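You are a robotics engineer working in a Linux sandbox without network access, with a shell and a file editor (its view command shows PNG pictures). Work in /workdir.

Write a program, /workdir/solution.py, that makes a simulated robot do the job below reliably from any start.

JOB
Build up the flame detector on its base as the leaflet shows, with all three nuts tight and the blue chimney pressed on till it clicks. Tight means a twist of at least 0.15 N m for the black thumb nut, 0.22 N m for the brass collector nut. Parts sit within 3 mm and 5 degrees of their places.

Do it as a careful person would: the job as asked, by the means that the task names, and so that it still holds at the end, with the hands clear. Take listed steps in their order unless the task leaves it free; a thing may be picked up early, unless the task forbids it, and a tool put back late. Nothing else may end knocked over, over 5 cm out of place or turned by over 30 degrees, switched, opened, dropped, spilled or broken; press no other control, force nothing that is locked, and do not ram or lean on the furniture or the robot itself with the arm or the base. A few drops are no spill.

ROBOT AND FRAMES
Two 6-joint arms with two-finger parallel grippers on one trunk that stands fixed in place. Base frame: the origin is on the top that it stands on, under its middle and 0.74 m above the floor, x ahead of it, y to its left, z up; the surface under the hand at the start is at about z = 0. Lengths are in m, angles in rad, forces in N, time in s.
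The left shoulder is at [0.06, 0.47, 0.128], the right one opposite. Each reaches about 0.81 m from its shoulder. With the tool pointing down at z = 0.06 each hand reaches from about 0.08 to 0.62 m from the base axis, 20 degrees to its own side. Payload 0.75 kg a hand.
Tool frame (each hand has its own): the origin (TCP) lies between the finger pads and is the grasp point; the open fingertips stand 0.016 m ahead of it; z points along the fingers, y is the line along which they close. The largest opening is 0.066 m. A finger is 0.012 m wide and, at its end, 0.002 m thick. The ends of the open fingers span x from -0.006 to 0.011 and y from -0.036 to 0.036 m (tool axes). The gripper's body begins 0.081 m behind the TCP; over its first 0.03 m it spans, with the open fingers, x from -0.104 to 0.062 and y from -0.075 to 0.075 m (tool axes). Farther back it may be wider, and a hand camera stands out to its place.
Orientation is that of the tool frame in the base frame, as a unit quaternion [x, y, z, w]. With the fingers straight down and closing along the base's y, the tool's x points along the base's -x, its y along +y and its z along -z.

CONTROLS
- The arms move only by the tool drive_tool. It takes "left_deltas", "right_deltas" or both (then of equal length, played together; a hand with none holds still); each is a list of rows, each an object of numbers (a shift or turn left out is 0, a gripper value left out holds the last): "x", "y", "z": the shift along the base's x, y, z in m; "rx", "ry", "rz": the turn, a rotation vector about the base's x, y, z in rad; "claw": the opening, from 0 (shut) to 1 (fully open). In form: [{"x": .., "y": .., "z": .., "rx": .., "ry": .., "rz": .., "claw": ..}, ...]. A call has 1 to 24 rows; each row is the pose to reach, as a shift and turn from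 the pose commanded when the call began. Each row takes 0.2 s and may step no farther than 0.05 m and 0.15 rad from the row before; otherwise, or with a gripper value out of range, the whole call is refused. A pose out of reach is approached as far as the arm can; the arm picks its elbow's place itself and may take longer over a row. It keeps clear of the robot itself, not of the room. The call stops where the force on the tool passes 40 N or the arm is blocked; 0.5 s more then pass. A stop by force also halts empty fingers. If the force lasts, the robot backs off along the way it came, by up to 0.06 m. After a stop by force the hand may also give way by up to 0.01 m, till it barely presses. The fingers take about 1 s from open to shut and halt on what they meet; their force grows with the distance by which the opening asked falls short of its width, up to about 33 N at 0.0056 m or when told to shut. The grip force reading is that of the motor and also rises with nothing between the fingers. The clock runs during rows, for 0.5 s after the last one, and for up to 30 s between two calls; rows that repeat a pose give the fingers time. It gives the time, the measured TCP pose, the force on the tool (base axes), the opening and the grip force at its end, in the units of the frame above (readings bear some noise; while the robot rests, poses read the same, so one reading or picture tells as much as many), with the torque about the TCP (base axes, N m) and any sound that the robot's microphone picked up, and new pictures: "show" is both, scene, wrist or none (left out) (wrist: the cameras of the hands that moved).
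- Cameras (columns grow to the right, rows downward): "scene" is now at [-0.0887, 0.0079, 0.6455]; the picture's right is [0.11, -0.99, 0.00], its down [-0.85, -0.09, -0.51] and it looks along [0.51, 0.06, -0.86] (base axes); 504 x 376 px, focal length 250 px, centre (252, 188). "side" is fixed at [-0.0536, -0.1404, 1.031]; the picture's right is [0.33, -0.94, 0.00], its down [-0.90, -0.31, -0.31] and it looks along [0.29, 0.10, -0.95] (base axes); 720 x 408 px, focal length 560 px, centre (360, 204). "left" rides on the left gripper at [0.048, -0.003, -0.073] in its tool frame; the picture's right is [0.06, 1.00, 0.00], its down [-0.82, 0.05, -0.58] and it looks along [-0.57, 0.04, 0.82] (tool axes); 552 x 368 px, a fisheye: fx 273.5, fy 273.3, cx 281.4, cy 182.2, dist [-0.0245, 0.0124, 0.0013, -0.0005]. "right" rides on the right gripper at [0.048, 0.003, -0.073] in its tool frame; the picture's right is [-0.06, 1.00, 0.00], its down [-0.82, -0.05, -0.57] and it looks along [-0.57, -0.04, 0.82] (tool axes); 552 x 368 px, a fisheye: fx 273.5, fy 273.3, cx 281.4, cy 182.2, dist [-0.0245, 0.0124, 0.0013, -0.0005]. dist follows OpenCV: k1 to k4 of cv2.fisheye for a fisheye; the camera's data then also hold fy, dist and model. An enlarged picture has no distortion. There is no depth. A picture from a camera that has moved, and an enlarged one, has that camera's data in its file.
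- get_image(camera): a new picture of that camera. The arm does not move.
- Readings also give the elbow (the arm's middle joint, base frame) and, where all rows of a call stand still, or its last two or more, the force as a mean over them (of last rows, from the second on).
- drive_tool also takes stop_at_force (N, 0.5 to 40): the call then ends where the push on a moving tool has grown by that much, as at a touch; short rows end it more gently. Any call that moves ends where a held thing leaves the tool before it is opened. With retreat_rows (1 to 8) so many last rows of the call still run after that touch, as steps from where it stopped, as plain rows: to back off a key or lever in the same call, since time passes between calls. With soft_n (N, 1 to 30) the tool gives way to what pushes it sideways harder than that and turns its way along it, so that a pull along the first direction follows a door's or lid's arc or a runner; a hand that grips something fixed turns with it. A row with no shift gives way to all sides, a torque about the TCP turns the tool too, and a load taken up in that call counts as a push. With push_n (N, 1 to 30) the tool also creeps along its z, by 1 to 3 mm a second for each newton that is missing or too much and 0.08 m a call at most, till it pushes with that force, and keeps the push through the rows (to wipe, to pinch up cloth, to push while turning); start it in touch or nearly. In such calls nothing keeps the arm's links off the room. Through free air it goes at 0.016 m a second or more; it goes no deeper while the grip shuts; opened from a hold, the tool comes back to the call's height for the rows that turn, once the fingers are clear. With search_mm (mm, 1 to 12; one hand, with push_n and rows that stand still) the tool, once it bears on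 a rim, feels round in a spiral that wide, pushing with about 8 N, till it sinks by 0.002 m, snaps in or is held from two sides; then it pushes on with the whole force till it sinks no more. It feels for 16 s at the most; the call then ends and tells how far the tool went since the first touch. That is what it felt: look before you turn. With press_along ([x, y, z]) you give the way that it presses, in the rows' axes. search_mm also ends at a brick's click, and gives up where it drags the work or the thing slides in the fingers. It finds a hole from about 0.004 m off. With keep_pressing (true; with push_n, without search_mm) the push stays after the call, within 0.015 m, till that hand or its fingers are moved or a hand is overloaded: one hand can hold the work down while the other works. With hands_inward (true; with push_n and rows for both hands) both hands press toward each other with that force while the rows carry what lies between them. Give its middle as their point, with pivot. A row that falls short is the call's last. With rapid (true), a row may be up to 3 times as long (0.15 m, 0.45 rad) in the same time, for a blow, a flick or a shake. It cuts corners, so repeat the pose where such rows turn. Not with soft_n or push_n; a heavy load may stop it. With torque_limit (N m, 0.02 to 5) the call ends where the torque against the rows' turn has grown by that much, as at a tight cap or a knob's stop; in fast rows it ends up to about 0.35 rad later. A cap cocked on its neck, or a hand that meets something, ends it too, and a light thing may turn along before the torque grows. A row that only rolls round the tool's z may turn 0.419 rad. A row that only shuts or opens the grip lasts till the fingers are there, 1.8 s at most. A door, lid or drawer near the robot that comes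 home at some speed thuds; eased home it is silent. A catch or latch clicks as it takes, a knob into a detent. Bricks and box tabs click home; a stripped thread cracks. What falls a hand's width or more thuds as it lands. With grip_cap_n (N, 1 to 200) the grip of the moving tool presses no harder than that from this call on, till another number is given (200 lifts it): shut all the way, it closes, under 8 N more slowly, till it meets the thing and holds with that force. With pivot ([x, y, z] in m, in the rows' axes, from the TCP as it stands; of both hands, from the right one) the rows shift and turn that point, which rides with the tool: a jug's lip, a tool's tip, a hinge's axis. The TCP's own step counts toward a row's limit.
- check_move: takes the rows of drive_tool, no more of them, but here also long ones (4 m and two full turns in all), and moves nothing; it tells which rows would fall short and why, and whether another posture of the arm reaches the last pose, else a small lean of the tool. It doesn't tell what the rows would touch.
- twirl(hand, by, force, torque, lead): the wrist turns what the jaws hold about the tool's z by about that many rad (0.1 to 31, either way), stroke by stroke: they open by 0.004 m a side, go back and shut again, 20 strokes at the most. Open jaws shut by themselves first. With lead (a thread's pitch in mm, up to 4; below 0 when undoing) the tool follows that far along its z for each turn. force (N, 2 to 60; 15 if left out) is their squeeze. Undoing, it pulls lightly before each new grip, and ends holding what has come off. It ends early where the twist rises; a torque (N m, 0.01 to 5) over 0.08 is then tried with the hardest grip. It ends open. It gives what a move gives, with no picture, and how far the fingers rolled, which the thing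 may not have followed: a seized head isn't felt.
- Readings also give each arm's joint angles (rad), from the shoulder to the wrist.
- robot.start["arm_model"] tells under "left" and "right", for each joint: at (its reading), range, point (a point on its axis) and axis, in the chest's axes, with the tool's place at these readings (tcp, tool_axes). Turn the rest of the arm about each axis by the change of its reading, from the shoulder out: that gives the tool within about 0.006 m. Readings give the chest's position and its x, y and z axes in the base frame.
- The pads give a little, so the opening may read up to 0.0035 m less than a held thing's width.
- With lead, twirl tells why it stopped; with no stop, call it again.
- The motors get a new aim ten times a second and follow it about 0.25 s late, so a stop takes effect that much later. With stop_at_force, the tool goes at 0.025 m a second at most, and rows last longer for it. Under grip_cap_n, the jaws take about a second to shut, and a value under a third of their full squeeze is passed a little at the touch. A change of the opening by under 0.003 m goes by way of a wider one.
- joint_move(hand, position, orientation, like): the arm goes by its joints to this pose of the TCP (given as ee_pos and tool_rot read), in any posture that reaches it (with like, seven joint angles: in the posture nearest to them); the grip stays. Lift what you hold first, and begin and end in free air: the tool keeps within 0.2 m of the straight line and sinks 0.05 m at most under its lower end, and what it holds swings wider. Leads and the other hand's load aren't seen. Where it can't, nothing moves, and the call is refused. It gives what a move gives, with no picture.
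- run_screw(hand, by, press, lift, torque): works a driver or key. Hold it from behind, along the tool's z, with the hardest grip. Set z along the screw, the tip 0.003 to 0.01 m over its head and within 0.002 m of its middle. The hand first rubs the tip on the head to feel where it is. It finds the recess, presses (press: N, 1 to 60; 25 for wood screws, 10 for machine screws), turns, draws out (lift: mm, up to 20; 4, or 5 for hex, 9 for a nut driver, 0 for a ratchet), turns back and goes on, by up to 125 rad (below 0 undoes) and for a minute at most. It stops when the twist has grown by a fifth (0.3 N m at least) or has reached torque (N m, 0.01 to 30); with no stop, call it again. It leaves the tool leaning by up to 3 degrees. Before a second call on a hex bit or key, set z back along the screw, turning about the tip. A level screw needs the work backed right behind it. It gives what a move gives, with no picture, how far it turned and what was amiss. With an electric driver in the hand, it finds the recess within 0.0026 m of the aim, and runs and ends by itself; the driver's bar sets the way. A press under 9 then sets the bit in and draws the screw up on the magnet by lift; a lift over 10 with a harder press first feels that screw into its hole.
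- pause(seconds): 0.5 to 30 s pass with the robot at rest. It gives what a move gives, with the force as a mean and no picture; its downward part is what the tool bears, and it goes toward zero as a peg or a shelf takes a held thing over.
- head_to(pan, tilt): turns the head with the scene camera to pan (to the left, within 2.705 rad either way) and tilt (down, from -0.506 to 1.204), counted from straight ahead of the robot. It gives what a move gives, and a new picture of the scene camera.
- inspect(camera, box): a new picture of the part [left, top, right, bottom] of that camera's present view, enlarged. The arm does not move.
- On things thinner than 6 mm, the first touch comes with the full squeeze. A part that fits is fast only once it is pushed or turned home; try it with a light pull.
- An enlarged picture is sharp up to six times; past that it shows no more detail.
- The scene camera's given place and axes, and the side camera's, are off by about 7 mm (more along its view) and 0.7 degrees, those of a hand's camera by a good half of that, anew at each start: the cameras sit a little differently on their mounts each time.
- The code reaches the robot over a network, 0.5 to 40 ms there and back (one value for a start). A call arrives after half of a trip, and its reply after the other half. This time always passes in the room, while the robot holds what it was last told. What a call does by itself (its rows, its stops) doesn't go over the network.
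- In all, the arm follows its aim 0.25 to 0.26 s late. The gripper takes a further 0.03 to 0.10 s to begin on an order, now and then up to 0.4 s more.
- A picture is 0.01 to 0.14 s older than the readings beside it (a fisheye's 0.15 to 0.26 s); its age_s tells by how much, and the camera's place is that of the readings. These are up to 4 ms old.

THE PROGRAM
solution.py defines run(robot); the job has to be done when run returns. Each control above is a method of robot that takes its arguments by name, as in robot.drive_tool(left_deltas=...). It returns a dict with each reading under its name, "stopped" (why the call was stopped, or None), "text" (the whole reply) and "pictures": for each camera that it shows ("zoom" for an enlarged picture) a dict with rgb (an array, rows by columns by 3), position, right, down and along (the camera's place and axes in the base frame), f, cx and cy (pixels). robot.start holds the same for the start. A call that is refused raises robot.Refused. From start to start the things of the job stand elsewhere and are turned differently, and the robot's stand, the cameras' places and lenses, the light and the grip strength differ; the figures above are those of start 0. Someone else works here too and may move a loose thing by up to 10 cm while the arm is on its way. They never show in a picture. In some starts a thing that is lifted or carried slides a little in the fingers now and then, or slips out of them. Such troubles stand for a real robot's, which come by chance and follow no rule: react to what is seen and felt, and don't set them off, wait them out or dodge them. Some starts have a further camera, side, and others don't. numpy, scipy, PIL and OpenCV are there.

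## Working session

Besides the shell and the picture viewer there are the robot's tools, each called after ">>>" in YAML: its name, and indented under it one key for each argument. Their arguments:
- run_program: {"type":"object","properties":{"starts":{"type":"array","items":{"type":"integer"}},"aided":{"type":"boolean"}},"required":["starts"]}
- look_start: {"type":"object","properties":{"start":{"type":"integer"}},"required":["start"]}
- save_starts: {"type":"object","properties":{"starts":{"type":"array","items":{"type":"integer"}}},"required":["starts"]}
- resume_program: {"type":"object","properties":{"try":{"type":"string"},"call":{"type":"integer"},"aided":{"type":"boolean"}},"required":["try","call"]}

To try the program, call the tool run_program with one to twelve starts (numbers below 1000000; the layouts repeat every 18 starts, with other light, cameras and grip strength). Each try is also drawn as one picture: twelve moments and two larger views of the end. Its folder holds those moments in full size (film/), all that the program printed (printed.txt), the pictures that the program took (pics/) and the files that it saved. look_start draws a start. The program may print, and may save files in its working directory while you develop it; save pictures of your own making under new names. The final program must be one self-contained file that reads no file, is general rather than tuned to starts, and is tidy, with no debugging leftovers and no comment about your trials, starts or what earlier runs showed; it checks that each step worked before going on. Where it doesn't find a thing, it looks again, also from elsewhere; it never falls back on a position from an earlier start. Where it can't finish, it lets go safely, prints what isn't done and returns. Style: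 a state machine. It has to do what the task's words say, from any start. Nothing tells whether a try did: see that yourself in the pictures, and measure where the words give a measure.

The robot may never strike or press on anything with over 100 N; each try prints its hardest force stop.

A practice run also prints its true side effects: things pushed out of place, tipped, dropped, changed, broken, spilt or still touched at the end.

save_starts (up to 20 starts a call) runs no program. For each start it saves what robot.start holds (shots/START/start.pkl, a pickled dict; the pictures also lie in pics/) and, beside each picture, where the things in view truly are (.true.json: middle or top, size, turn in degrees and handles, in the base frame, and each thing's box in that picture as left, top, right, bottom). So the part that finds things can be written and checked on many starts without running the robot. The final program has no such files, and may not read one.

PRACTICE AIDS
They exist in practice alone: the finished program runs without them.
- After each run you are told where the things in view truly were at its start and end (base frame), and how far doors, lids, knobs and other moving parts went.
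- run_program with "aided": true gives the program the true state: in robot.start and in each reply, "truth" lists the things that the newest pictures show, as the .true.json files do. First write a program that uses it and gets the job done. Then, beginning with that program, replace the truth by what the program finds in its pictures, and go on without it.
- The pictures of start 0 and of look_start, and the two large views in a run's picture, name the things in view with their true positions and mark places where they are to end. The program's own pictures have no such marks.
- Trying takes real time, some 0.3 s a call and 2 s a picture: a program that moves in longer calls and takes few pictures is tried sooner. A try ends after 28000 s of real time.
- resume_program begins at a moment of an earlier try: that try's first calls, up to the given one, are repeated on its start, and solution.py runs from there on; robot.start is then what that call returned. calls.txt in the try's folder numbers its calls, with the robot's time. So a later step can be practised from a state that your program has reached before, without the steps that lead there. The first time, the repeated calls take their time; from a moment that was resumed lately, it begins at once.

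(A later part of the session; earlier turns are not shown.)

```bash
cd /workdir; cat src/e_plan.py
```

```text
# ---------------------------------------------------------------------------
# What stands on the table, and planning the hands' poses among it
# ---------------------------------------------------------------------------

ROOMY = 8 * MM
NOTHING = (np.inf, None)


class Backdrop:
    """What stands behind the work, known by the line where it begins on the table: it is taken to be both a wall as
    high as the tub and a board that leans back like the leaflet."""

    def __init__(self, ys=(0.0,), xs=(1.0,)):
        self.ys, self.xs, self.corners = ys, xs, grid([0.3, 1], [-0.7, 0.7], [0])

    def distance(self, points):
        beyond, z = points[:, 0] - np.interp(points[:, 1], self.ys, self.xs), points[:, 2]
        wall = np.maximum(-beyond, z - 78 * MM)
        board = np.maximum(z * np.sin(27 * DEG) - beyond * np.cos(27 * DEG), z - 0.27)
        return np.minimum(wall, board)

    def hides(self, points, eye):
        """Whether the lines of sight to these points meet the table behind where it begins."""
        ground = eye + (points - eye) * eye[2] / np.maximum(eye[2] - points[:, 2:], 1e-3)
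        return ground[:, 0] > np.interp(ground[:, 1], self.ys, self.xs) - 3 * MM


class World:
    def __init__(self, arms):
        self.base, self.fitted, self.loose, self.boards, self.backdrop = None, [], [], [], Backdrop()
        self.robot = [(POLE, np.eye(4))] + [(ARM_FOOT, pose([*arm.shoulder[:2], 0])) for arm in arms]

    def assembly(self):
        """The base with what is fitted to it, in the base's frame."""
        return Body(*BASE.members, *[(thing.kind.body, thing.T) for thing in self.fitted])

    def fixtures(self):
        return self.boards + ([(self.assembly(), self.base)] if self.base is not None else [])

    def ground(self, point):
        """The height of what a part at this place would lie on."""
        column = grid([point[0]], [point[1]], np.arange(52.5, 0, -1) * MM)
        inside = np.zeros(len(column), bool)
        for body, T in self.fixtures():
            if length(T[:2, 3] - point[:2]) < 0.14:
                inside |= body.distance(apply(inv(T), column)) < 0
        return column[inside, 2].max(initial=-0.5 * MM) + 0.5 * MM

    def met(self, eye, ray, height):
        """The point on a line of sight that is this high over what lies beneath it."""
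        point = eye + ray * (height - eye[2]) / ray[2]
        return point + ray * self.ground(point) / ray[2]

    def hovering(self, kind, T):
        """How far a part at this pose is above what lies beneath its lowest side."""
        points = apply(T, kind.points)
        lowest = points[:, 2].min()
        return lowest - self.ground(points[points[:, 2] < lowest + 2 * MM].mean(0))

    def rested(self, kind, T, eye):
        """The pose moved along the line of sight until the part lies on something."""
        for _ in range(2):
            ray = apply(T, kind.middle) - eye
            T = shifted(T, -ray * self.hovering(kind, T) / ray[2])
        return T

    def spare(self, points, margins, without=None):
        """The least room that these points have beyond their margins."""
        least = min(ROOMY, (np.minimum(points[:, 2], self.backdrop.distance(points)) - margins).min())
        solids = [(body, T, T[:2, 3], 0.14) for body, T in self.robot + self.fixtures()]
        solids += [(thing.kind.body, thing.T, thing.middle[:2], thing.kind.radius)
                   for thing in self.loose if thing is not without]
        for body, T, centre, radius in solids:
            near = np.hypot(*(points[:, :2] - centre).T) < radius + margins + ROOMY
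            if body is not POLE:
                near &= points[:, 2] < 0.19
            if near.any():
                least = min(least, (body.distance(apply(inv(T), points[near])) - margins[near]).min())
        return least

    def room(self, T, opening, without=None, load=np.zeros((0, 3))):
        """The room that a hand has at this pose, with these points of a load in the tool frame."""
        points = np.vstack([hand_points(round(opening, 3)), load])
        return self.spare(apply(T, points), MM + 0.06 * np.linalg.norm(points - FINGERTIP * Z, axis=1), without)


def cramp(room):
    """The cost of having only this much room."""
    return np.inf if room < -3.5 * MM else (max(0, 5 * MM - room) / (4 * MM)) ** 2


def strain(arm, T):
    """The cost of a tool pose: near the joints' limits, leaning, or with the camera looking from low down."""
    q = arm.joints(T)
    leeway, lean = arm.leeway(q), np.arccos(np.clip(-T[2, 2], -1, 1))
    if leeway < 0.08:
        return np.inf
    sight = T[2, :3] @ [0.45, 0, -0.89]
    return 5 * max(0, 0.35 - leeway) + (lean / 0.7) ** 2 + 0.04 * q[5] ** 2 + 3 * max(0, 0.5 - sight)


def cheapest(options, further, patience=np.inf):
    """Of (cost, option) pairs, the best (cost, result) once further(option) has given more cost and the result."""
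    winner = NOTHING
    for tried, (cost, option) in enumerate(sorted(options, key=lambda pair: pair[0])):
        if cost >= winner[0] or (tried > patience and winner is not NOTHING):
            break
        more, result = further(option)
        if cost + more < winner[0]:
            winner = cost + more, result
    return winner


def hold_of(kind, turn, lean, depth):
    """The part's pose in the tool frame for a grasp turned about the part's axis and leaning from it."""
    return inv(pose(kind.waist, about_z(turn) @ about_y(lean) @ DOWN) @ pose([-kind.aside, 0, depth - FINGERTIP]))


def squeezed(kind, held):
    """The pose in the tool frame that a part takes up once the pads press on it."""
    across = heading(held[1, :3])
    R = swing(held[:3, :3] @ level(across + kind.off_flat(across)), Y) @ held[:3, :3]
    return pose(apply(held, kind.waist) * [1, 0, 1] - R @ kind.waist, R)


def fitting(kind, target, held, like):
    """The tool pose that brings a held part to the target; a round part keeps the tool turned much as like is."""
    if kind.keyed:
        return target @ inv(held)
    R = like[:3, :3] @ held[:3, :3]
    return pose(target[:3, 3], swing(R[:, 2], target[:3, 2]) @ R) @ inv(held)


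def on_table(kind, R):
    """The pose of a part that is turned so and touches the table, with its middle over the origin."""
    T = pose(-R @ kind.middle, R)
    return shifted(T, -apply(T, kind.points)[:, 2].min() * Z)


def layings(kind, held):
    """Ways to lay a held part on the table, upright or on its side, as (cost, tool pose, the part's pose at rest).
    A squat part may be let go short of that pose and falls the rest of the way."""
    rests = [(0, np.eye(3))]
    if not kind.keyed and not kind.two_ended:
        rests += [(8, about_y(np.pi / 2) @ about_z(side * np.pi / 2 - heading(held[1, :3]))) for side in (1, -1)]
    for cost, R in rests:
        pointing = R @ held[2, :3]
        for short in np.array([0, 15, 28] if kind.radius < kind.width else [0]) * DEG:
            T = on_table(kind, rot(unit(np.cross(pointing, -Z)) * min(short, angle(pointing, -Z))) @ R) @ inv(held)
            if apply(T, hand_points(round(kind.width + 8 * MM, 3)))[:, 2].min() > -MM:
                yield cost + 4 * short, T, on_table(kind, R)


def nearly_from_the_top(arm, held):
    return (0, None) if angle(held[:3, 2], -Z) < 62 * DEG else NOTHING


class Grasp:
    """A way to take a part: the arm, the part's pose in its tool, the opening, and the way in from above."""

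    def __init__(self, arm, thing, held, opening):
        self.arm, self.held, self.opening = arm, held, min(opening, FULL_OPENING)
        T = thing.T @ inv(held)
        self.up = unit(Z - T[:3, 1] * T[2, 1])
        self.rise = (thing.points @ self.up).max() - (apply(T, hand_points(0)[-360:]) @ self.up).min() + 4 * MM

    def tool(self, T, above=0.0):
        return shifted(T @ inv(self.held), self.up * above)


class Planner:
    def __init__(self, world, arms):
        self.world, self.arms = world, arms

    def seating(self, arm, step, held, without=None):
        """The best tool pose for letting a held part go on the assembly."""
        target = self.world.base @ step.raised(step.let_go)
        poses = [target @ pose(R=about_z(turn)) @ inv(held) for turn in all_round(1 if step.kind.keyed else 24)]

        def further(T):
            above = shifted(T, (step.clear - step.let_go + 25 * MM) * Z)
            if arm.leeway(arm.joints(above)) < 0:
                return NOTHING
            return cramp(self.world.room(T, step.kind.width + 8 * MM, without)), T
        return cheapest([(1.5 * strain(arm, T), T) for T in poses], further)

    def spots(self, thing):
        """Free places on the table, near the base, for putting a part down."""
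        places = grid(np.arange(0.09, 0.4, 0.02), np.arange(-0.3, 0.31, 0.02), [0.02])
        places = places[np.argsort(np.linalg.norm(places - self.world.base[:3, 3], axis=1))]
        ring = np.array([level(a) * share for a in all_round(12) for share in (0.5, 1)]) * (thing.kind.radius + 0.02)
        found = []
        for place in places:
            points = place + ring - 12 * MM * Z
            if len(found) < 10 and all(length(place - other) > 0.05 for other in found) \
                    and self.world.spare(points, np.zeros(len(points)), thing) > 2 * MM:
                found.append(place)
        return found

    def resting(self, arm, step, thing, held, spots, known):
        """The best pose at which to let a held part go on the table, so that it is easier to fit from there."""
        options = []
        for cost, T, rest in layings(thing.kind, held):
            for number, spot in enumerate(spots):
                for turn in all_round(12):
                    there = pose(spot * [1, 1, 0], about_z(turn))
                    key = number, turn if thing.kind.keyed or rest[2, 2] < 0.5 else None
                    options.append((cost + strain(arm, there @ T), (there @ T, key, there @ rest)))

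        def further(option):
            T, key, rest = option
            cost = cramp(self.world.room(T, thing.kind.width + 8 * MM, thing))
            if cost < np.inf and key not in known:
                laid = Thing(thing.kind, rest)
                known[key] = (self.direct(step, laid, thing) if rest[2, 2] > 0.5 else
                              self.grasping(laid, nearly_from_the_top, thing))[0]
            return (cost + known[key], T) if cost < np.inf else NOTHING
        return cheapest(options, further, patience=25)

    def parting(self, arm, thing, held):
        """A pose for laying a held part on the table just as it hangs."""
        options = []
        for spot in self.spots(thing):
            for turn in all_round(12):
                T = pose(spot, about_z(turn) @ arm.tool[:3, :3])
                T = shifted(T, -apply(T, np.vstack([apply(held, thing.kind.points), hand_points(0)]))[:, 2].min() * Z)
                options.append((min(50, strain(arm, T)), T))
        return cheapest(options, lambda T: (min(20, cramp(self.world.room(T, arm.opening + 8 * MM))), T))[1]

    def grasping(self, thing, onward, without):
        """The best grasp, counting the cost of going on with it: onward(arm, held)."""
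        kind = thing.kind
        hovering = self.world.hovering(kind, thing.T)
        T = shifted(thing.T, -hovering * Z) if abs(hovering) < 4 * MM else thing.T
        start = heading(T[2, :3]) if abs(T[2, 2]) < 0.97 and not len(kind.flats) else 0.0
        options, known = [], {}
        for turn in start + all_round(24):
            off_flat = abs(kind.off_flat(turn + np.pi / 2))
            slope = abs(T[2, :3] @ level(turn + np.pi / 2))
            if off_flat > (0.01 if kind.keyed else 1) or slope > 0.35:
                continue
            for lean in np.array([0, 12, 24, 36, 48, 60, 75, 90, 110, 130, 150]) * DEG:
                for signed in {lean, -lean}:
                    for shallow, depth in enumerate(kind.depths):
                        held = hold_of(kind, turn, signed, depth)
                        tool = T @ inv(held)
                        cost = 0.3 * lean + 2 * off_flat + 4 * slope + 0.7 * shallow
                        key = signed, depth, turn if kind.keyed else 0
                        if tool[2, 2] < -0.4:
                            options += [(cost + strain(arm, tool), (arm, held, key)) for arm in self.arms]

        def further(option):
            arm, held, key = option
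            if kind.body.distance(apply(inv(held), hand_points(round(kind.width + 3 * MM, 3)))).min() < 0.4 * MM:
                return NOTHING
            choices = []
            for narrow, play in enumerate((15 * MM, 9 * MM)):
                grasp = Grasp(arm, Thing(kind, T), held, kind.width + play)
                choices.append((cramp(self.world.room(grasp.tool(T), grasp.opening, without)) + 0.5 * narrow, grasp))
            cost, grasp = min(choices, key=lambda pair: pair[0])
            above = grasp.tool(T, grasp.rise)
            q = arm.joints(above) + arm.run_up(above)
            if cost == np.inf or arm.leeway(q) < 0:
                return NOTHING
            cost += min(3, cramp(self.world.room(arm.forward(q), grasp.opening, without)))
            if (arm, key) not in known:
                known[arm, key] = onward(arm, held)[0]
            return cost + known[arm, key], grasp
        return cheapest(options, further)

    def direct(self, step, thing, without):
        return self.grasping(thing, lambda arm, held: self.seating(arm, step, held, without), without)

    def plan(self, step, thing):
        """The best grasp for fitting a part, or failing that for moving it to where it can be fitted from."""
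        cost, grasp = self.direct(step, thing, thing)
        if thing.kind.two_ended and thing.T[2, 2] < 0.3:
            turned = Thing(thing.kind, thing.T @ thing.kind.end_over_end)
            if self.direct(step, turned, thing)[0] < cost:
                thing.T, (cost, grasp) = turned.T, self.direct(step, turned, thing)
        if grasp is None:
            spots, known = self.spots(thing), {}
            cost, grasp = self.grasping(thing, lambda arm, held: self.resting(arm, step, thing, held, spots, known),
                                        thing)
        if grasp is None:
            cost, grasp = self.grasping(thing, lambda arm, held: (30, None), thing)
        return cost, grasp

    def turning(self, step):
        """The arm, its tool's pose in the base's frame and the angle through which it can roll from there, for taking
        a part on its seat from straight above."""
        kind, options = step.kind, []
        for arm in self.arms:
            outward = arm.outward(self.world.base[:3, 3]) - heading(self.world.base[:3, 0])
            poses = [step.seat @ inv(hold_of(kind, outward + turn, 0, kind.depths[0] + MM))
                     for turn in np.arange(150, -151, -5) * DEG]
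            costs = np.array([strain(arm, self.world.base @ T) + min(9, cramp(
                self.world.room(self.world.base @ T, kind.width + 7 * MM) + 2 * MM)) for T in poses])
            for count in range(6, 31, 2) if step.twist else (0,):
                options += [(costs[k:k + count + 1].max() + (20 / count if count else 0), (arm, poses[k], count * 5 * DEG))
                            for k in range(len(poses) - count)]
        return min(options, key=lambda pair: pair[0])

    def viewpoint(self, arms, point, distance, turn=0.0, least_lean=0.0):
        """The best arm and pose for looking at a point from this far beyond the tool, turned from the plain view."""
        options = []
        for arm in arms:
            for lean in least_lean + np.array([0, 15, 30]) * DEG:
                for aside in wrap(all_round(12)):
                    R = about_z(arm.outward(point)) @ about_y(-lean) @ about_z(turn + aside) @ DOWN
                    for back in (0, 0.03, 0.06):
                        T = pose(point - R @ [-0.01, 0, distance + back], R)
                        options.append((strain(arm, T) + abs(aside) + 20 * back, (arm, T)))
        return cheapest(options, lambda option: (cramp(self.world.room(option[1], 0.05) - 3 * MM), option))

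    def route(self, arm, goal, opening, load):
        """Poses through which the hand gets over to above the goal, no higher than it must."""
        start = arm.tool
        halfway = arm.forward((arm.joints(start) + arm.joints(goal)) / 2)
        hanging = max((np.vstack([hand_points(0), load]) @ -T[2, :3]).max() for T in (start, goal))
        options = []
        for height in hanging + np.arange(0.06, 0.23, 0.02):
            ends = [shifted(T, max(0, height - T[2, 3]) * Z) for T in (start, goal)]
            detour = pose([0.21, (start[1, 3] + goal[1, 3]) / 2, max(T[2, 3] for T in ends)], halfway[:3, :3])
            options += [(10 * height, ends), (10 * height + 1, [ends[0], detour, ends[1]])]

        def further(poses):
            postures = [arm.joints(poses[0])] + [q for a, b in zip(poses, poses[1:]) for q in arm.line(a, b)]
            room = min(self.world.room(arm.forward(q), opening, None, load) for q in postures)
            return ((ROOMY - room) / (2 * MM)) ** 2 + 30 * max(0, -min(map(arm.leeway, postures))), poses
        return [shifted(T, SLACK * Z) for T in cheapest(options, further)[1]]
```

```bash
cd /workdir; cat src/f_scene.py; cat dev/hooks.py dev/record.py dev/build.sh dev/lib.py dev/data.py
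```

```text
# ---------------------------------------------------------------------------
# Finding the things on the table
# ---------------------------------------------------------------------------

TABLE = grid([-0.03, 0.58], [-0.54, 0.54], [0.0])
WORK_AREA = grid([-0.02, 0.46], [-0.48, 0.48], [0, 0.05])
WITHIN_REACH = Prism(rectangle(-20, 550, -490, 490), -1, 0)
CELL = 0.75 * MM
TILE = np.array([126, 94])
PLAIN_FIRST = GASKET, BRASS_NUT, CHIMNEY, HOUSING, INSULATOR, THUMB_NUT, TUBE, JET
LIKELY = 0.2


def overhead(pictures, T):
    """Pictures from one place, joined in the first one's light and redrawn as if the camera looked straight down.
    T is the first picture's pose."""
    eye, size = T[:3, 3], tuple((np.ptp(TABLE, axis=0)[1::-1] / CELL).astype(int))
    centre = (TABLE.max(0) - eye)[1::-1] / CELL
    down, rgb = pose(eye, np.column_stack([-Y, -X, -Z])), None

    def lens(f, cx, cy):
        return np.array([[f, 0, cx - 0.5], [0, f, cy - 0.5], [0, 0, 1]])
    for picture in pictures:
        turn = (inv(T @ inv(camera_pose(pictures[0])) @ camera_pose(picture)) @ down)[:3, :3]
        H = lens(picture["f"], picture["cx"], picture["cy"]) @ turn @ np.linalg.inv(lens(eye[2] / CELL, *centre))
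        drawn = cv2.warpPerspective(picture["rgb"].astype(np.float32), H, size, borderValue=[np.nan] * 3,
                                    flags=cv2.INTER_LINEAR | cv2.WARP_INVERSE_MAP)
        if rgb is None:
            rgb = first = drawn
        else:
            gain = np.nanmedian((first[::4, ::4] + 1) / (drawn[::4, ::4] + 1), axis=(0, 1))
            rgb = np.where(np.isnan(drawn), rgb, drawn * gain)
    rgb = np.where(np.isnan(rgb), np.nanmedian(rgb[::8, ::8], axis=(0, 1)), rgb).clip(0, 255).astype(np.uint8)
    return View(dict(rgb=rgb, f=eye[2] / CELL, cx=centre[0], cy=centre[1]), down)


def grown(mask, pixels):
    disc = cv2.getStructuringElement(cv2.MORPH_ELLIPSE, (2 * abs(pixels) + 1,) * 2)
    return (cv2.dilate if pixels > 0 else cv2.erode)(mask.astype(np.uint8), disc) > 0


def like_most_of(view, area):
    """Where the picture has the colour of most of this area, as (in light or in shadow, in light)."""
    colour = np.log(cv2.blur(view.rgb, (3, 3)).astype(np.float32) + 4)
    difference = colour - np.median(colour[area][::7], axis=0)
    brighter = difference.mean(2)
    alike = (np.ptp(difference, axis=2) < 0.13) & (brighter < 0.22)
    return alike, alike & (brighter > -0.2)


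def foreground(view, world, screens=()):
    """Where the picture shows something other than the table, the fixtures and soft shadows."""
    scale = view.f / view.depth(view.on_level(view.size / 2, 0.02)) * MM
    sharp = view.sharp()
    table, lit = like_most_of(view, np.ones_like(sharp))
    known, rims = [*world.robot, *screens, (world.assembly(), world.base)], np.zeros_like(sharp)
    for body, T in world.boards:
        board = view.covered(BOARD, T)
        if board.sum() > 200:
            outer, inner = grown(board, int(3 * scale)), grown(board, -int(3 * scale))
            own, own_lit = like_most_of(view, board)
            label = view.covered(BOARD_LABEL, T) & grown(view.coloured(WHITE), int(3 * scale))
            table, lit = (table & ~inner) | (own & outer) | label, (lit & ~inner) | (own_lit & outer)
            rims |= view.covered(BOARD_RIM, T, int(2 * scale)) | label
            known.append((Body(body.members[1]), T))
    known = np.any([view.covered(body, T, int(2 * scale)) for body, T in known], 0)
    textured = grown(grown(sharp & ~known & ~rims, int(5 * scale)), -int(5 * scale))
    other = ~known & (~table | (textured & ~lit))
    thick = grown(grown(other, -int(3 * scale)), int(7 * scale))
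    return grown(grown(other & (thick | ~grown(known, int(5 * scale)) & ~grown(rims, int(2 * scale))), -1), 1)


def share_coloured(view, kind, T, hidden):
    """The share of the part's visible outline that is filled with its colour."""
    inside = view.covered(kind.body, T) & ~hidden
    return (view.coloured(kind.colour) & inside).sum() / max(inside.sum(), 1)


def candidates(view, world, kind, unexplained, behind, screens, count):
    """Fits of a kind of part at the places where the picture has most of its colour, the likeliest first."""
    size = int(1.3 * kind.radius * view.f / view.depth(view.on_level(view.size / 2, 0.02))) | 1
    pixels = (unexplained & view.coloured(kind.colour)).astype(np.float32)
    heat = cv2.GaussianBlur(pixels * (grown(view.sharp(), size // 8) & ~behind), (0, 0), size / 3)
    found = []
    for _ in range(count):
        _, warmth, _, pixel = cv2.minMaxLoc(heat)
        if warmth < 0.04:
            break
        cv2.circle(heat, pixel, size * 4 // 5, 0, -1)
        middle = world.met(view.eye, view.ray(pixel), kind.middle[2])
        fitted = locate(view, kind.body, kind.ways_to_lie(middle, 12), 0.7 * kind.radius,
                        Belief([5 * MM, 5 * MM, 2 * MM], 8 * DEG, point=kind.middle), screens, 1, 6,
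                        lambda T: world.rested(kind, T, view.eye))
        inside = view.covered(kind.body, fitted.T)
        fitted.support = (fitted.support + 2 * firmness(view, kind.body, fitted.T, screens)) / 3
        fitted.support *= min(1.0, pixels[inside].sum() / max(0.45 * inside.sum(), 1))
        found.append(fitted)
    return sorted(found, key=lambda fitted: -fitted.support)


class Scene:
    """Surveys the table with the head's camera."""

    def __init__(self, robot, world):
        self.robot, self.world, self.pictures, self.doubted = robot, world, [], []

    def photograph(self):
        whole = self.robot.head_to(pan=0.0, tilt=1.08)["pictures"]["scene"]
        view = View(whole, camera_pose(whole))
        pixels = view.project(WORK_AREA)
        low, high = np.clip([pixels.min(0), pixels.max(0)], 0, view.size)
        counts = np.ceil((high - low - 8) / (TILE - 8)).astype(int)
        corners = grid(*[np.linspace(low[k], high[k] - TILE[k], counts[k]) for k in (0, 1)])
        boxes = [[int(v) for v in (*corner, *(corner + TILE))] for corner in corners]
        self.pictures = [whole] + [self.robot.inspect(camera="scene", box=box)["pictures"]["zoom"] for box in boxes]

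    def find_base(self, view):
        body = self.world.assembly()
        guesses = [pose([0.23, 0, BASE_FEET], about_z(a)) for a in np.arange(-28, 29, 4) * DEG]
        found = locate(view, body, guesses, 0.16, Belief([0.01, 0.01, MM], np.array([0.2, 0.2, 4]) * DEG),
                       adjust=lambda T: pose(view.on_level(view.project(T[:3, 3]), BASE_FEET), T[:3, :3]))
        return levelled(found.T, BASE_FEET) if found.support > 0.3 else None

    def find_boards(self, view):
        boards, belief = [], Belief([0.01, 0.01, MM], np.array([0.2, 0.2, 4]) * DEG)
        for body, side in ((HOUSING_BOARD, 1), (COLLECTOR_BOARD, -1)):
            place = self.world.base[:3, 3] * [1, 1, 0] + side * 0.26 * Y
            guesses = [pose(place, about_z(a)) for a in np.arange(-15, 16, 3) * DEG]
            found = locate(view, body, guesses, 0.07, belief,
                           adjust=lambda T: pose(view.on_level(view.project(T[:3, 3]), 0), T[:3, :3]))
            if found.support > 0.25:
                boards.append((body, levelled(found.T, 0)))
        return boards

    def find_backdrop(self, view, free):
        """Follows each column of the view from behind the work down to where the table shows."""
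        first, last = [int(view.project(np.array([x, 0, 0]))[1]) for x in (0.55, self.world.base[0, 3] + 0.12)]
        shows = grown(free, -3)[first:last]
        rows = np.where(shows.any(0), shows.argmax(0), last - first).astype(np.float32)
        rows = first + cv2.dilate(median_filter(rows, 61)[None], np.ones((1, 25)))[0]
        points = np.array([view.on_level((column, rows[column]), 0) for column in range(len(rows) - 1, 0, -8)])
        self.world.backdrop = Backdrop(points[:, 1], points[:, 0])

    def find_parts(self, view, kinds, screens=()):
        """Adds to the loose parts those of these kinds that the view shows. Gives where they are in the picture."""
        world, taken = self.world, np.zeros(view.size[::-1], bool)
        unexplained = foreground(view, world, [*screens, *[(thing.kind.body, thing.T) for thing in world.loose]])
        behind = view.covered(world.backdrop, np.eye(4)) | ~view.covered(WITHIN_REACH, np.eye(4))
        for kind in kinds:
            wanted = sum(step.kind is kind for step in STEPS[len(world.fitted):])
            wanted -= sum(thing.kind is kind for thing in world.loose)
            for found in candidates(view, world, kind, unexplained & ~taken, behind, screens, 2 * wanted + 5 if wanted else 0):
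                thing = Thing(kind, kind.upright(found.T))
                others = world.loose + [other for other in self.doubted if other.kind is kind]
                if wanted and found.support > LIKELY \
                        and all(length(thing.middle - other.middle) > 14 * MM for other in others):
                    wanted -= 1
                    world.loose.append(thing)
                    taken |= view.covered(kind.body, found.T, 4)
        return taken

    def aligned_view(self):
        """The overhead view, with the camera's pose corrected by the base and the robot's own feet."""
        world, T = self.world, camera_pose(self.pictures[0])
        T = world.base @ inv(self.base) @ T
        view = overhead(self.pictures, T)
        landmarks = Body((world.assembly(), world.base), *[(Body(body.members[0]), U) for body, U in world.robot[1:]])
        belief = Belief(np.array([3, 3, 7]) * MM, 0.6 * DEG, point=world.base[:3, 3])
        found = fit([view], landmarks, np.eye(4), belief, world.robot[1:], (16, 12, 8, 6, 4, 3))
        return overhead(self.pictures, inv(found.T) @ T)

    def study(self):
        world, view = self.world, self.aligned_view()
        table = like_most_of(view, np.ones(view.size[::-1], bool))[0]
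        world.boards, world.loose = self.find_boards(view), []
        self.find_backdrop(view, table)
        self.find_backdrop(view, table | self.find_parts(view, PLAIN_FIRST))
        return view


# ---- dev only: trace ----
np.set_printoptions(precision=1,suppress=True,linewidth=250)
_trace=open('trace.txt','w'); _job=[None]
def _n(): return len(_job[0].arm.robot.log)-1
def _say(*a): print(_n(),*a,file=_trace,flush=True)
def _draw(view,items,name,screens=()):
    im=view.rgb[:,:,::-1].copy()
    for body,T in items:
        _,px,n=outline(view,body,T,screens,step=5)
        if len(px)==0: continue
        off,cl=nearest_edges(view,px,n,2)
        for p,o,c in zip(px,off,cl): cv2.circle(im,(int(p[0]*16),int(p[1]*16)),12,(0,255,0) if c>0.4 and abs(o)<1 else (0,0,255),-1,cv2.LINE_AA,4)
    return im
def _save(name,ims): cv2.imwrite('%04d_%s.jpg'%(_n(),name),np.hstack([cv2.resize(i,(440,440),interpolation=cv2.INTER_AREA) for i in ims]),[1,85])
def _true(j,name,near):
    for n,kw,r in j.arm.robot.log[::-1]:
        T=[t for t in r.get('truth') or [] if t['name']==name]
        if T:
            t=min(T,key=lambda t:length(np.array(t['centre'])-near)); return np.array(t['centre']),t['yaw'],t['tilt']
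        if 'truth' not in r and n=='drive_tool': return None
def _tr(j,near=None):
    t=_true(j,j.step.kind.name,j.arm.tool[:3,3] if near is None else near); b=_true(j,'detector base',0)
    if t is None or b is None: return ''
    return 'TRUE %s yaw %d tilt %d base %s %d'%((t[0]-b[0]*[1,1,0])/MM-[0,0,4]-j.step.kind.middle[2]/MM*Z,t[1],t[2],b[0][:2]/MM,b[1])
def _wrap(cls,name,after,before=None):
    f=getattr(cls,name)
    def g(self,*a,**k):
        pre=before(self,*a,**k) if before else None
        r=f(self,*a,**k); after(self,r,pre,*a,**k); return r
    g.__name__=name; setattr(cls,name,g)
def _pp(T): return 'p %s tilt %.1f'%(T[:3,3]/MM,angle(T[:3,2],Z)/DEG)
def _t(j): return [r['t'] for n,k,r in j.arm.robot.log if 't' in r][-1]
_wrap(Job,'__init__',lambda j,r,p,robot:_job.__setitem__(0,j))
for _s in('survey','calibrate','choose','pick','carry','insert','set_down','check','screw','press','recover','finish','give_up'):
    _wrap(Job,_s,lambda *a:None,lambda j,_s=_s:_say('==',_s.upper(),len(j.world.fitted),j.arm.side,'t',_t(j)))
_wrap(Job,'solve_offsets',lambda j,r,p,s,b:len(s) in(4,8) and _say('offsets',j.arms[0].offsets/DEG,j.arms[1].offsets/DEG,'base',j.world.base[:2,3]/MM,round(heading(j.world.base[:3,0])/DEG,1)))
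_last={}
_locate=locate
def locate(view,body,guesses,radius,belief,screens=(),*a,**k):
    f=_locate(view,body,guesses,radius,belief,screens,*a,**k); _last['loc']=(view,body,f,screens); return f
def _examined(j,r,T,rough):
    v,b,f,sc=_last['loc']; _save('exam',[_draw(v,[(b,f.T)],'',sc)]); m=apply(f.T,j.thing.kind.middle); t=_true(j,j.thing.kind.name,m)
    _say('exam',j.thing.kind.name,'%.2f'%f.support,'mid',m/MM,'tilt %.0f'%(angle(f.T[:3,2],Z)/DEG),'moved',(m-apply(T,j.thing.kind.middle))/MM,*(('err',(m-t[0])/MM,'tilt',t[2]) if t else ()))
_wrap(Job,'examine',_examined,lambda j,rough:j.thing.T)
def _planned(p,r,t0,step,thing):
    g=r[1]
    _say('plan %.1f'%r[0],*((g.arm.side,'lean %.0f'%(angle(g.held[:3,2],-Z)/DEG),'tool',g.tool(thing.T)[:3,2].round(2).tolist(),'open %.0f'%(g.opening/MM)) if g else ()),'cpu %.1f'%(_time.process_time()-t0))
_wrap(Planner,'plan',_planned,lambda *a:_time.process_time())
def _held(j): return 'held %s axis %s'%(apply(j.held,j.thing.kind.waist)/MM,j.held[:2,2]/DEG)
def _carried(j,r,h):
    v,b,f,sc=_last['loc']; _save('held',[_draw(v,[(b,j.arm.tool@j.held)],'',sc)]); _say('in hand %.2f'%f.support,_held(j),'change',gap(h,j.held)[:3]/MM,gap(h,j.held)[3:]/DEG,'w %.1f'%(j.arm.opening/MM))
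_wrap(Job,'carry',_carried,lambda j:j.held)
_wrap(Job,'take_views',lambda j,r,p,f:_last.update(views=r,sup=[]))
_wrap(Job,'find_assembly',lambda j,r,p,*a:_last['sup'].append(round(float(r.support),2)))
_wrap(Job,'triangulate',lambda j,r,p,v,f,*a:_last['sup'].append((round(float(f.support),2),round(float(r.support),2))))
def _shot(j,name,T):
    (w0,c0),(w1,c1)=_last['views']; A=(j.world.assembly(),j.base); P=(j.step.kind.body,T); h=j.arm.hand(); ims=[]
    for v in([w0,w1] if c0 is w0 else [w0,c0,w1,c1]):
        im=_draw(v,[A],'',[h,P]); keep=v.rgb; v.rgb=im[:,:,::-1]; ims.append(_draw(v,[P],'',[h,A])); v.rgb=keep
    _save(name,ims)
def _observed(j,r,h):
    T=j.arm.tool@j.held; _shot(j,'obs',T); _say('obs',_last['sup'],_pp(j.seated(T)),'change',gap(h,j.held)[:3]/MM,gap(h,j.held)[3:]/DEG,_tr(j))
_wrap(Job,'observe_held',_observed,lambda j:j.held)
def _placed(j,r,p):
    _shot(j,'placed',r.T); _say('placed',_last['sup'],'%.2f'%r.support,_pp(j.seated(r.T)),_tr(j,j.target(j.step.seat[2,3])[:3,3]))
_wrap(Job,'observe_placed',_placed)
def _settled(a,r,n,goal,within,tries,straight=0,point=np.zeros(3)):
    _say('  settle calls',_n()-n,'miss',(apply(goal,point)-apply(a.tool,point))/MM,gap(a.tool,goal)[3:]/DEG)
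_wrap(Arm,'settle',_settled,lambda *a,**k:_n())
def _extra(r): return [l[:90] for l in r['text'].split('\n') if l.strip() and not l.startswith(('left_','right_','chest','head','t:','left joints','right joints','stops so'))]
_wrap(Arm,'push',lambda a,r,T,shift,force:_say('  push',shift/MM,'went',gap(T,a.tool)[:3]/MM,'F',a.force,'w %.1f'%(a.opening/MM),_extra(r),_tr(_job[0])),lambda a,*x:a.tool)
def _rolled(j,r,p,axis,turn,opening,*a):
    if turn>0: _say('  roll M %.2f'%(j.arm.torque@-axis),'w %.1f'%(j.arm.opening/MM),'tcp',j.seated(j.arm.tool)[:3,3]/MM,'F',j.arm.force,_extra(j.arm.robot.log[-1][2]),_tr(j))
_wrap(Job,'roll',_rolled)
def _tightened(j,r,n,axis,span):
    L=j.arm.robot.log[n+1:]; s=j.arm.side
    _say('  tighten rolled %.2f'%r,j.fast,'M',[round(float(np.array(x[2][s+'_ft_torque'])@-axis),2) for x in L],sum([_extra(x[2]) for x in L],[]),'grip',j.arm.squeeze,_tr(j))
_wrap(Job,'tighten',_tightened,lambda *a:_n())
_print=print
def print(*a,**k):
    if 'file' not in k and _job[0] is not None: _print(_n(),'##',*a,file=_trace,flush=True)
    if 'file' in k or 'is done' not in str(a[0]): _print(*a,**k)


# ---- dev only: log all calls ----
import pickle as _pickle, time as _time
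class _Recorder:
    def __init__(s,robot):
        s._r=robot; s.start=robot.start; s.Refused=robot.Refused; s.log=[]; s._rec('start',{},robot.start)
    def _rec(s,name,kw,r):
        d={k:v for k,v in r.items() if k!='pictures'}
        d['pictures']={c:{a:b for a,b in p.items() if a!='rgb'} for c,p in r.get('pictures',{}).items()}
        s.log.append((name,kw,d))
    def __getattr__(s,name):
        def call(**kw):
            try: r=getattr(s._r,name)(**kw)
            except s.Refused as e:
                s.log.append((name,kw,{'refused':str(e),'pictures':{}})); print('  #%d REFUSED'%(len(s.log)-1),name,e); raise
            s._rec(name,kw,r)
            if r.get('stopped') and 'stop_at_force' not in kw: _say('STOPPED',name,r['stopped'])
            return r
        return call
_run=run
def run(robot):
    rec=_Recorder(robot); t0=_time.time()
    try: _run(rec)
    finally:
        _pickle.dump(rec.log,open('log.pkl','wb')); print('calls',len(rec.log),'wall',round(_time.time()-t0),'cpu',round(_time.process_time()))
#!/bin/bash
# build.sh [extras...] : src + extras + trace hooks + recorder
cd /workdir; cat src/[a-g]_*.py "$@" dev/hooks.py dev/record.py > solution.py; python3 -m py_compile solution.py && wc -l solution.py
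import glob,pickle,json,time,sys
src=''.join(open(f).read() for f in sorted(glob.glob('/workdir/src/[a-g]_*.py')))
exec(compile(src,'SRC','exec'))
open('/tmp/SRC.py','w').write(src)
import linecache; linecache.cache['SRC']=(len(src),None,src.splitlines(True),'SRC')
np.set_printoptions(precision=1,suppress=True,linewidth=250)
KINDS={k.name:k for k in (JET,GASKET,HOUSING,THUMB_NUT,INSULATOR,TUBE,BRASS_NUT,CHIMNEY)}
class Fake:
    def __init__(s,n): s.start=pickle.load(open(f'/workdir/shots/{n}/start.pkl','rb'))
def truth_of(n):
    out={}
    for f in glob.glob(f'/workdir/shots/{n}/pics/*.true.json'):
        d=json.load(open(f))
        for t in (d if isinstance(d,list) else d['things']): out[t['name'],tuple(t.get('centre',()))]=t
    return list(out.values())
def world_of(truth,arms,rng=None):
    w=World(arms); tall=[]
    for t in truth:
        c=np.array(t['centre']); R=about_z((t.get('yaw',0)+90)*DEG)
        if t['name']=='detector base': w.base=pose([*c[:2],0.004],R)
        elif t['name'] in KINDS:
            k=KINDS[t['name']]
            if t['tilt']>2: R=about_z(rng.uniform(0,6.3))@about_y(t['tilt']*DEG) if not k.keyed else R@about_y(t['tilt']*DEG)
            w.loose.append(Thing(k,pose(c-R@k.middle,R)))
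        elif 'board' in t['name']: w.boards.append((HOUSING_BOARD if 'housing' in t['name'] else COLLECTOR_BOARD,pose([*c[:2],0],R)))
        elif t['name'] in('detector leaflet','white laundry tub'):
            a,b=t['size'][1]/2,t['size'][0]/2
            tall.append((grid(np.arange(-a,a,0.01),np.arange(-b,b,0.01),[0])@R.T+c)[:,:2])
    P=np.vstack(tall); ys=np.arange(-0.6,0.6,0.005); w.backdrop=Backdrop(ys,[P[abs(P[:,1]-y)<0.012,0].min(initial=1) for y in ys]); return w
import pickle,glob,json,cv2,numpy as np,os,sys
sys.path.insert(0,'/workdir')
from mont import mont
def load(run):
    """list of (tag, picture dict with rgb, last readings)"""
    d='/workdir/runs/'+run
    log=pickle.load(open(d+'/log.pkl','rb'))
    out=[];last={}
    for i,(n,kw,r) in enumerate(log):
        if 'left_ee_pos' in r or 'right_ee_pos' in r: last={**last,**r}
        for c,p in r['pictures'].items():
            out.append(dict(i=i,tag=kw.get('tag'),cam=kw.get('camera',c),kind=c,p=p,r=last,truth=r.get('truth')))
    files=sorted(glob.glob(d+'/pics/*.png'),key=lambda f:int(os.path.basename(f).split('_')[0]))
    assert len(files)==len(out),(len(files),len(out))
    by={}
    for f in files: by.setdefault(os.path.basename(f)[4:-4] if os.path.basename(f)[3]=='_' else os.path.basename(f)[5:-4],[]).append(f)
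    for o in out:
        o['file']=by[o['kind']].pop(0)
    return out
def rgb(o):
    o['p']['rgb']=cv2.imread(o['file'])[:,:,::-1].copy(); return o['p']
```

```bash
cd /workdir; sed -n 1,290p src/g_job.py
```

```text
# ---------------------------------------------------------------------------
# The job as a state machine: each state is a method that gives the next one
# ---------------------------------------------------------------------------

SETBACKS_A_STEP = 12
BASE_CORNERS = grid([-0.04, 0.04], [-0.07, 0.07], [0.03])
SEEN = 0.3
GUIDING_FORCE = 8
CLICK_FORCE = 30
PAD_FRICTION = 0.55


class Job:
    def __init__(self, robot):
        self.arms = [Arm(robot, side) for side in ("left", "right")]
        self.arm, self.other = self.arms
        self.world = World(self.arms)
        self.planner = Planner(self.world, self.arms)
        self.scene = Scene(robot, self.world)
        self.link = np.eye(4)       # from the watching arm's frame to the working arm's
        self.base = None            # the base as the working arm last saw it
        self.thing = None           # the part in work
        self.held = None            # its pose in the tool, while it is held
        self.fast = False           # whether it has been tightened or has clicked
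        self.calibrated, self.setbacks = False, 0

    @property
    def step(self):
        return STEPS[len(self.world.fitted)]

    def run(self):
        state = self.survey
        while state is not None:
            try:
                state = state()
            except (Setback, self.arm.robot.Refused) as trouble:
                print(f"Step {len(self.world.fitted) + 1}: {trouble}.")
                self.setbacks += 1
                if state in (self.give_up, self.finish):
                    return
                state = self.recover if self.setbacks <= SETBACKS_A_STEP else self.give_up

    # ----- States

    def survey(self):
        self.park()
        self.scene.survey()
        if self.world.base is None:
            raise Setback("the base is not to be seen")
        return self.choose if self.calibrated else self.calibrate

    def calibrate(self):
        """Each hand camera sees the base from several sides, which gives the offsets of the joints."""
        sightings, from_scene = [], self.world.base
        for arm in self.arms:
            self.employ(arm, from_scene[:3, 3], watched=False)
            found_fingers = False
            for turn, lean, distance in ((0, 0.4, 0.11), (0.9, 0.1, 0.08), (0, 0, 0.08), (-0.9, 0.1, 0.08)):
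                self.go_and_look([arm], apply(self.world.base, 0.04 * Z), distance, turn, lean, 45 * MM)
                found_fingers = found_fingers or arm.find_fingers()
                view, T = arm.look(apply(self.world.base, BASE_CORNERS), 0.012), self.world.base
                guesses = [U @ pose(R=about_z(a)) for U in nearer_and_farther(view, T) for a in (-0.06, 0, 0.06)]
                found = locate(view, BASE, guesses, 0.035, Belief(0.02, 0.1), [arm.hand()], keep=4)
                if found.support > 0.45:
                    sightings.append((arm, arm.q, inv(found.T) @ arm.tool))
                    self.solve_offsets(sightings, from_scene)
            if sum(seen[0] is arm for seen in sightings) < 2:
                raise Setback(f"the {arm.side} hand's camera does not find the base")
        self.scene.correct(self.world.base @ inv(from_scene))
        self.calibrated = True
        return self.choose

    def choose(self):
        """Chooses a part for the step and has a hand camera find just how it lies."""
        plans = [(*self.planner.plan(self.step, thing), thing)
                 for thing in self.world.loose if thing.kind is self.step.kind]
        if not plans:
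            self.scene.look_elsewhere()
            raise Setback(f"no {self.step.kind.name} is to be seen")
        _, grasp, self.thing = min(plans, key=lambda plan: plan[0])
        distance = 0.04 + min(self.thing.kind.radius, 0.035)
        for turn in (0.0, 1.2):
            self.go_and_look([grasp.arm] if grasp else self.arms, self.thing.middle, distance, turn)
            if self.examine(rough=True):
                return self.pick
        self.scene.doubt(self.thing)
        raise Setback(f"the {self.thing.kind.name} is not where it was seen")

    def pick(self):
        thing, kind = self.thing, self.thing.kind
        for _ in range(3):
            grasp, planned = self.planner.plan(self.step, thing)[1], thing.T
            if grasp is None:
                raise Setback(f"no hand can get at the {kind.name}")
            arm = grasp.arm
            self.employ(arm, thing.middle, watched=False)
            self.go(arm, grasp.tool(thing.T, grasp.rise + 4 * MM), grasp.opening)
            if not self.examine(rough=False):
                raise Setback(f"the {kind.name} is no longer where it was")
            if length(gap(planned, thing.T)[:3]) < 6 * MM and length(gap(planned, thing.T)[3:]) < 12 * DEG:
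                break
        arm.settle(grasp.tool(thing.T, grasp.rise), 0.9 * MM, 3)
        goal = grasp.tool(thing.T)
        flat_on_table = apply(goal, FINGERTIP * Z)[2] - self.world.ground(apply(goal, [0, grasp.opening / 2, 0])) < 2 * MM
        for _ in range(2):
            to_go = gap(arm.tool, goal)[:3] @ -grasp.up
            if to_go > 2 * MM:
                arm.push(-grasp.up * (to_go + (4 * MM if flat_on_table else 0)), 7)
        if gap(arm.tool, goal)[:3] @ -grasp.up > 4 * MM:
            raise Setback(f"the fingers met something on their way to the {kind.name}")
        held = squeezed(kind, inv(arm.tool) @ thing.T)
        arm.grip(0)
        if not self.holding():
            raise Setback(f"the fingers missed the {kind.name}")
        self.held = held
        self.world.loose.remove(thing)
        arm.rise(max(0.025, self.step.clear + BASE_FEET + 5 * MM - thing.T[2, 3] if thing.caught else 0))
        return self.carry

    def carry(self):
        """Sees how the part sits in the fingers, and whether it can be fitted as it is held."""
        arm, kind = self.arm, self.thing.kind
        T = arm.tool @ self.held
        view = arm.look(apply(T, kind.points), 7 * MM)
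        found = self.find_held(view, T)
        if found.support > SEEN:
            self.held = inv(arm.tool) @ found.T
        return self.insert if self.planner.seating(arm, self.step, self.held)[1] is not None else self.set_down

    def insert(self):
        arm, step, kind = self.arm, self.step, self.step.kind
        like = self.planner.seating(arm, step, self.held)[1]
        self.employ(arm, like[:3, 3], watched=True)
        self.base = self.world.base
        self.go(arm, fitting(kind, self.target(step.clear + 9 * MM), self.held, like))
        self.observe_held()
        arm.clicked = False
        for _ in range(4):
            for again in (step.clear > step.entry, False):
                goal = fitting(kind, self.target(step.entry + 3 * MM), self.held, like)
                arm.settle(goal, 0.45 * MM, 9, step.clear - step.entry, self.held[:3, 3])
                if again:
                    self.observe_held()
            for _ in range(3):
                before = self.seated(arm.tool @ self.held)[2, 3]
                stopped = arm.push(-self.base[:3, 2] * (before - step.let_go + 2 * MM), GUIDING_FORCE)["stopped"]
                after = self.seated(arm.tool @ self.held)[2, 3]
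                if not stopped or after < step.let_go + 1.5 * MM or before - after < 1.5 * MM:
                    break
            self.observe_held()
            T = self.seated(arm.tool @ self.held)
            if T[2, 3] < step.entry - min(2.5 * MM, 0.4 * (step.entry - step.let_go)) and self.aside(T) < 2 * MM:
                self.fast = step.clicks and arm.clicked
                self.let_go(arm.tool @ self.held)
                return self.check
            arm.rise(step.clear + 4 * MM - T[2, 3])
            self.observe_held()
        return self.set_down

    def set_down(self):
        """Puts the held part on a free place of the table, to take it up afresh."""
        arm, thing = self.arm, self.thing
        goal = self.planner.resting(arm, self.step, thing, self.held, self.planner.spots(thing), {})[1]
        if goal is None:
            goal = self.planner.parting(arm, thing, self.held)
        self.employ(arm, goal[:3, 3], watched=False)
        self.go(arm, shifted(goal, 10 * MM * Z))
        arm.push(-Z * (arm.tool[2, 3] - goal[2, 3] + 6 * MM), 4)
        thing.T, thing.caught = arm.tool @ self.held, False
        self.let_go(thing.T)
        self.world.loose.append(thing)
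        self.setbacks += 1
        return self.choose if self.setbacks <= SETBACKS_A_STEP else self.give_up

    def check(self):
        """Sees how the part sits on the assembly."""
        step, kind = self.step, self.step.kind
        self.employ(self.arm, self.world.base[:3, 3], watched=True)
        found = self.observe_placed()
        if found.support < SEEN:
            self.go_and_look([self.arm], apply(self.world.base @ step.seat, kind.middle), 0.07, 0.8, watched=True)
            found = self.observe_placed()
        if found.support < SEEN:
            self.setbacks += 1
            return self.survey
        T = self.seated(found.T)
        high, tilt = T[2, 3] - step.seat[2, 3], angle(T[:3, 2], Z)
        if self.aside(T) < 2.5 * MM and high < 1.5 * MM and tilt < 3.5 * DEG \
                and (self.fast or not (step.twist or step.clicks)):
            self.world.fitted.append(Thing(kind, levelled(T, step.seat[2, 3])))
            print(f"Step {len(self.world.fitted)} is done: the {kind.name} is in its place.")
            self.fast, self.setbacks = False, 0
            return self.choose if len(self.world.fitted) < len(STEPS) else self.finish
        self.thing, self.fast = Thing(kind, found.T, caught=True), False
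        self.setbacks += 1
        if self.setbacks > SETBACKS_A_STEP:
            return self.give_up
        if (step.twist or step.clicks) and self.aside(T) < 2.5 * MM and tilt < 10 * DEG and T[2, 3] < step.entry:
            return self.screw if step.twist else self.press
        self.world.loose.append(self.thing)
        return self.pick

    def screw(self):
        """Turns a nut down stroke by stroke with a grip that slips once the nut bears, then tightens it."""
        step, kind = self.step, self.step.kind
        goal, span = self.straddle()
        arm, axis = self.arm, self.arm.forward(self.arm.q)[:3, 2]
        arm.drive([np.r_[SLACK / 2.5 * Z, 0, 0, 0]])
        bearing = False
        for stroke in range(int(14 * 2 * np.pi / span)):
            if bearing:
                rolled = self.tighten(axis, span)
                bearing = rolled < span
            else:
                rolled = span
                self.roll(axis, span, 0, -Z * MM * (stroke < 2), 1.25 * step.twist / (PAD_FRICTION * kind.width))
                bearing = arm.torque @ -axis > 0.6 * step.twist
            if not self.holding():
                raise Setback(f"the {kind.name} has come off its thread")
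            if self.fast:
                break
            drift = np.clip(0.4 * (goal - arm.tool)[:3, 3], -1.5 * MM, 1.5 * MM)
            self.roll(axis, -rolled, kind.width + 7 * MM, drift)
        self.let_go(self.thing.T)
        return self.check

    def press(self):
        self.straddle()
        arm = self.arm
        arm.grip(0)
        arm.clicked = False
        for _ in range(5):
            if arm.clicked or arm.force[2] > CLICK_FORCE:
                break
            arm.push(-6 * MM * Z, CLICK_FORCE)
        self.fast = arm.clicked
        arm.rise(-SLACK + 0.3 * MM * max(0.0, arm.force[2]))
        self.let_go(self.thing.T)
        return self.check

    def recover(self):
        arm = self.arm
        if self.held is not None and self.holding():
            arm.rise(0.02)
            return self.carry
        self.held, self.fast = None, False
        arm.grip(arm.opening + 8 * MM)
        arm.rise(0.035)
        near_seat = self.calibrated and length((self.world.base @ self.step.seat - arm.tool)[:2, 3]) < 0.04
        return self.check if near_seat else self.survey

    def finish(self):
        self.park()
        print("The flame detector is built up.")

    def give_up(self):
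        print("Not done:", ", ".join(step.kind.name for step in STEPS[len(self.world.fitted):]))
        arm = self.arm
        if self.held is not None and self.holding():
            goal = self.planner.parting(arm, self.thing, self.held)
            self.go(arm, shifted(goal, 10 * MM * Z))
            arm.push(-0.025 * Z, 4)
        self.held = None
        arm.grip(arm.opening + 8 * MM)
        arm.rise(0.05)
        self.park()

    # ----- Moving

    def go(self, arm, goal, opening=None):
        load = apply(self.held, self.thing.kind.points) if arm is self.arm and self.held is not None else np.zeros((0, 3))
        if length(gap(arm.tool, goal)[:3]) < 0.015 and length(gap(arm.tool, goal)[3:]) < 0.2:
            arm.approach(goal, opening=opening)
        else:
            arm.approach(goal, self.planner.route(arm, goal, opening or arm.opening, load), opening=opening)

    def go_and_look(self, arms, point, distance, turn, lean=0.0, opening=FULL_OPENING, watched=False):
        found = self.planner.viewpoint(arms, point, distance, turn, lean)[1]
        if found is None:
            raise Setback("no hand can get a view of that place")
        self.employ(found[0], point, watched)
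        self.go(*found, opening)

    def withdraw(self, arm, goal):
        if length(gap(arm.tool, goal)[:3]) > 0.025:
            self.go(arm, goal, FULL_OPENING)

    def parking(self, arm):
```

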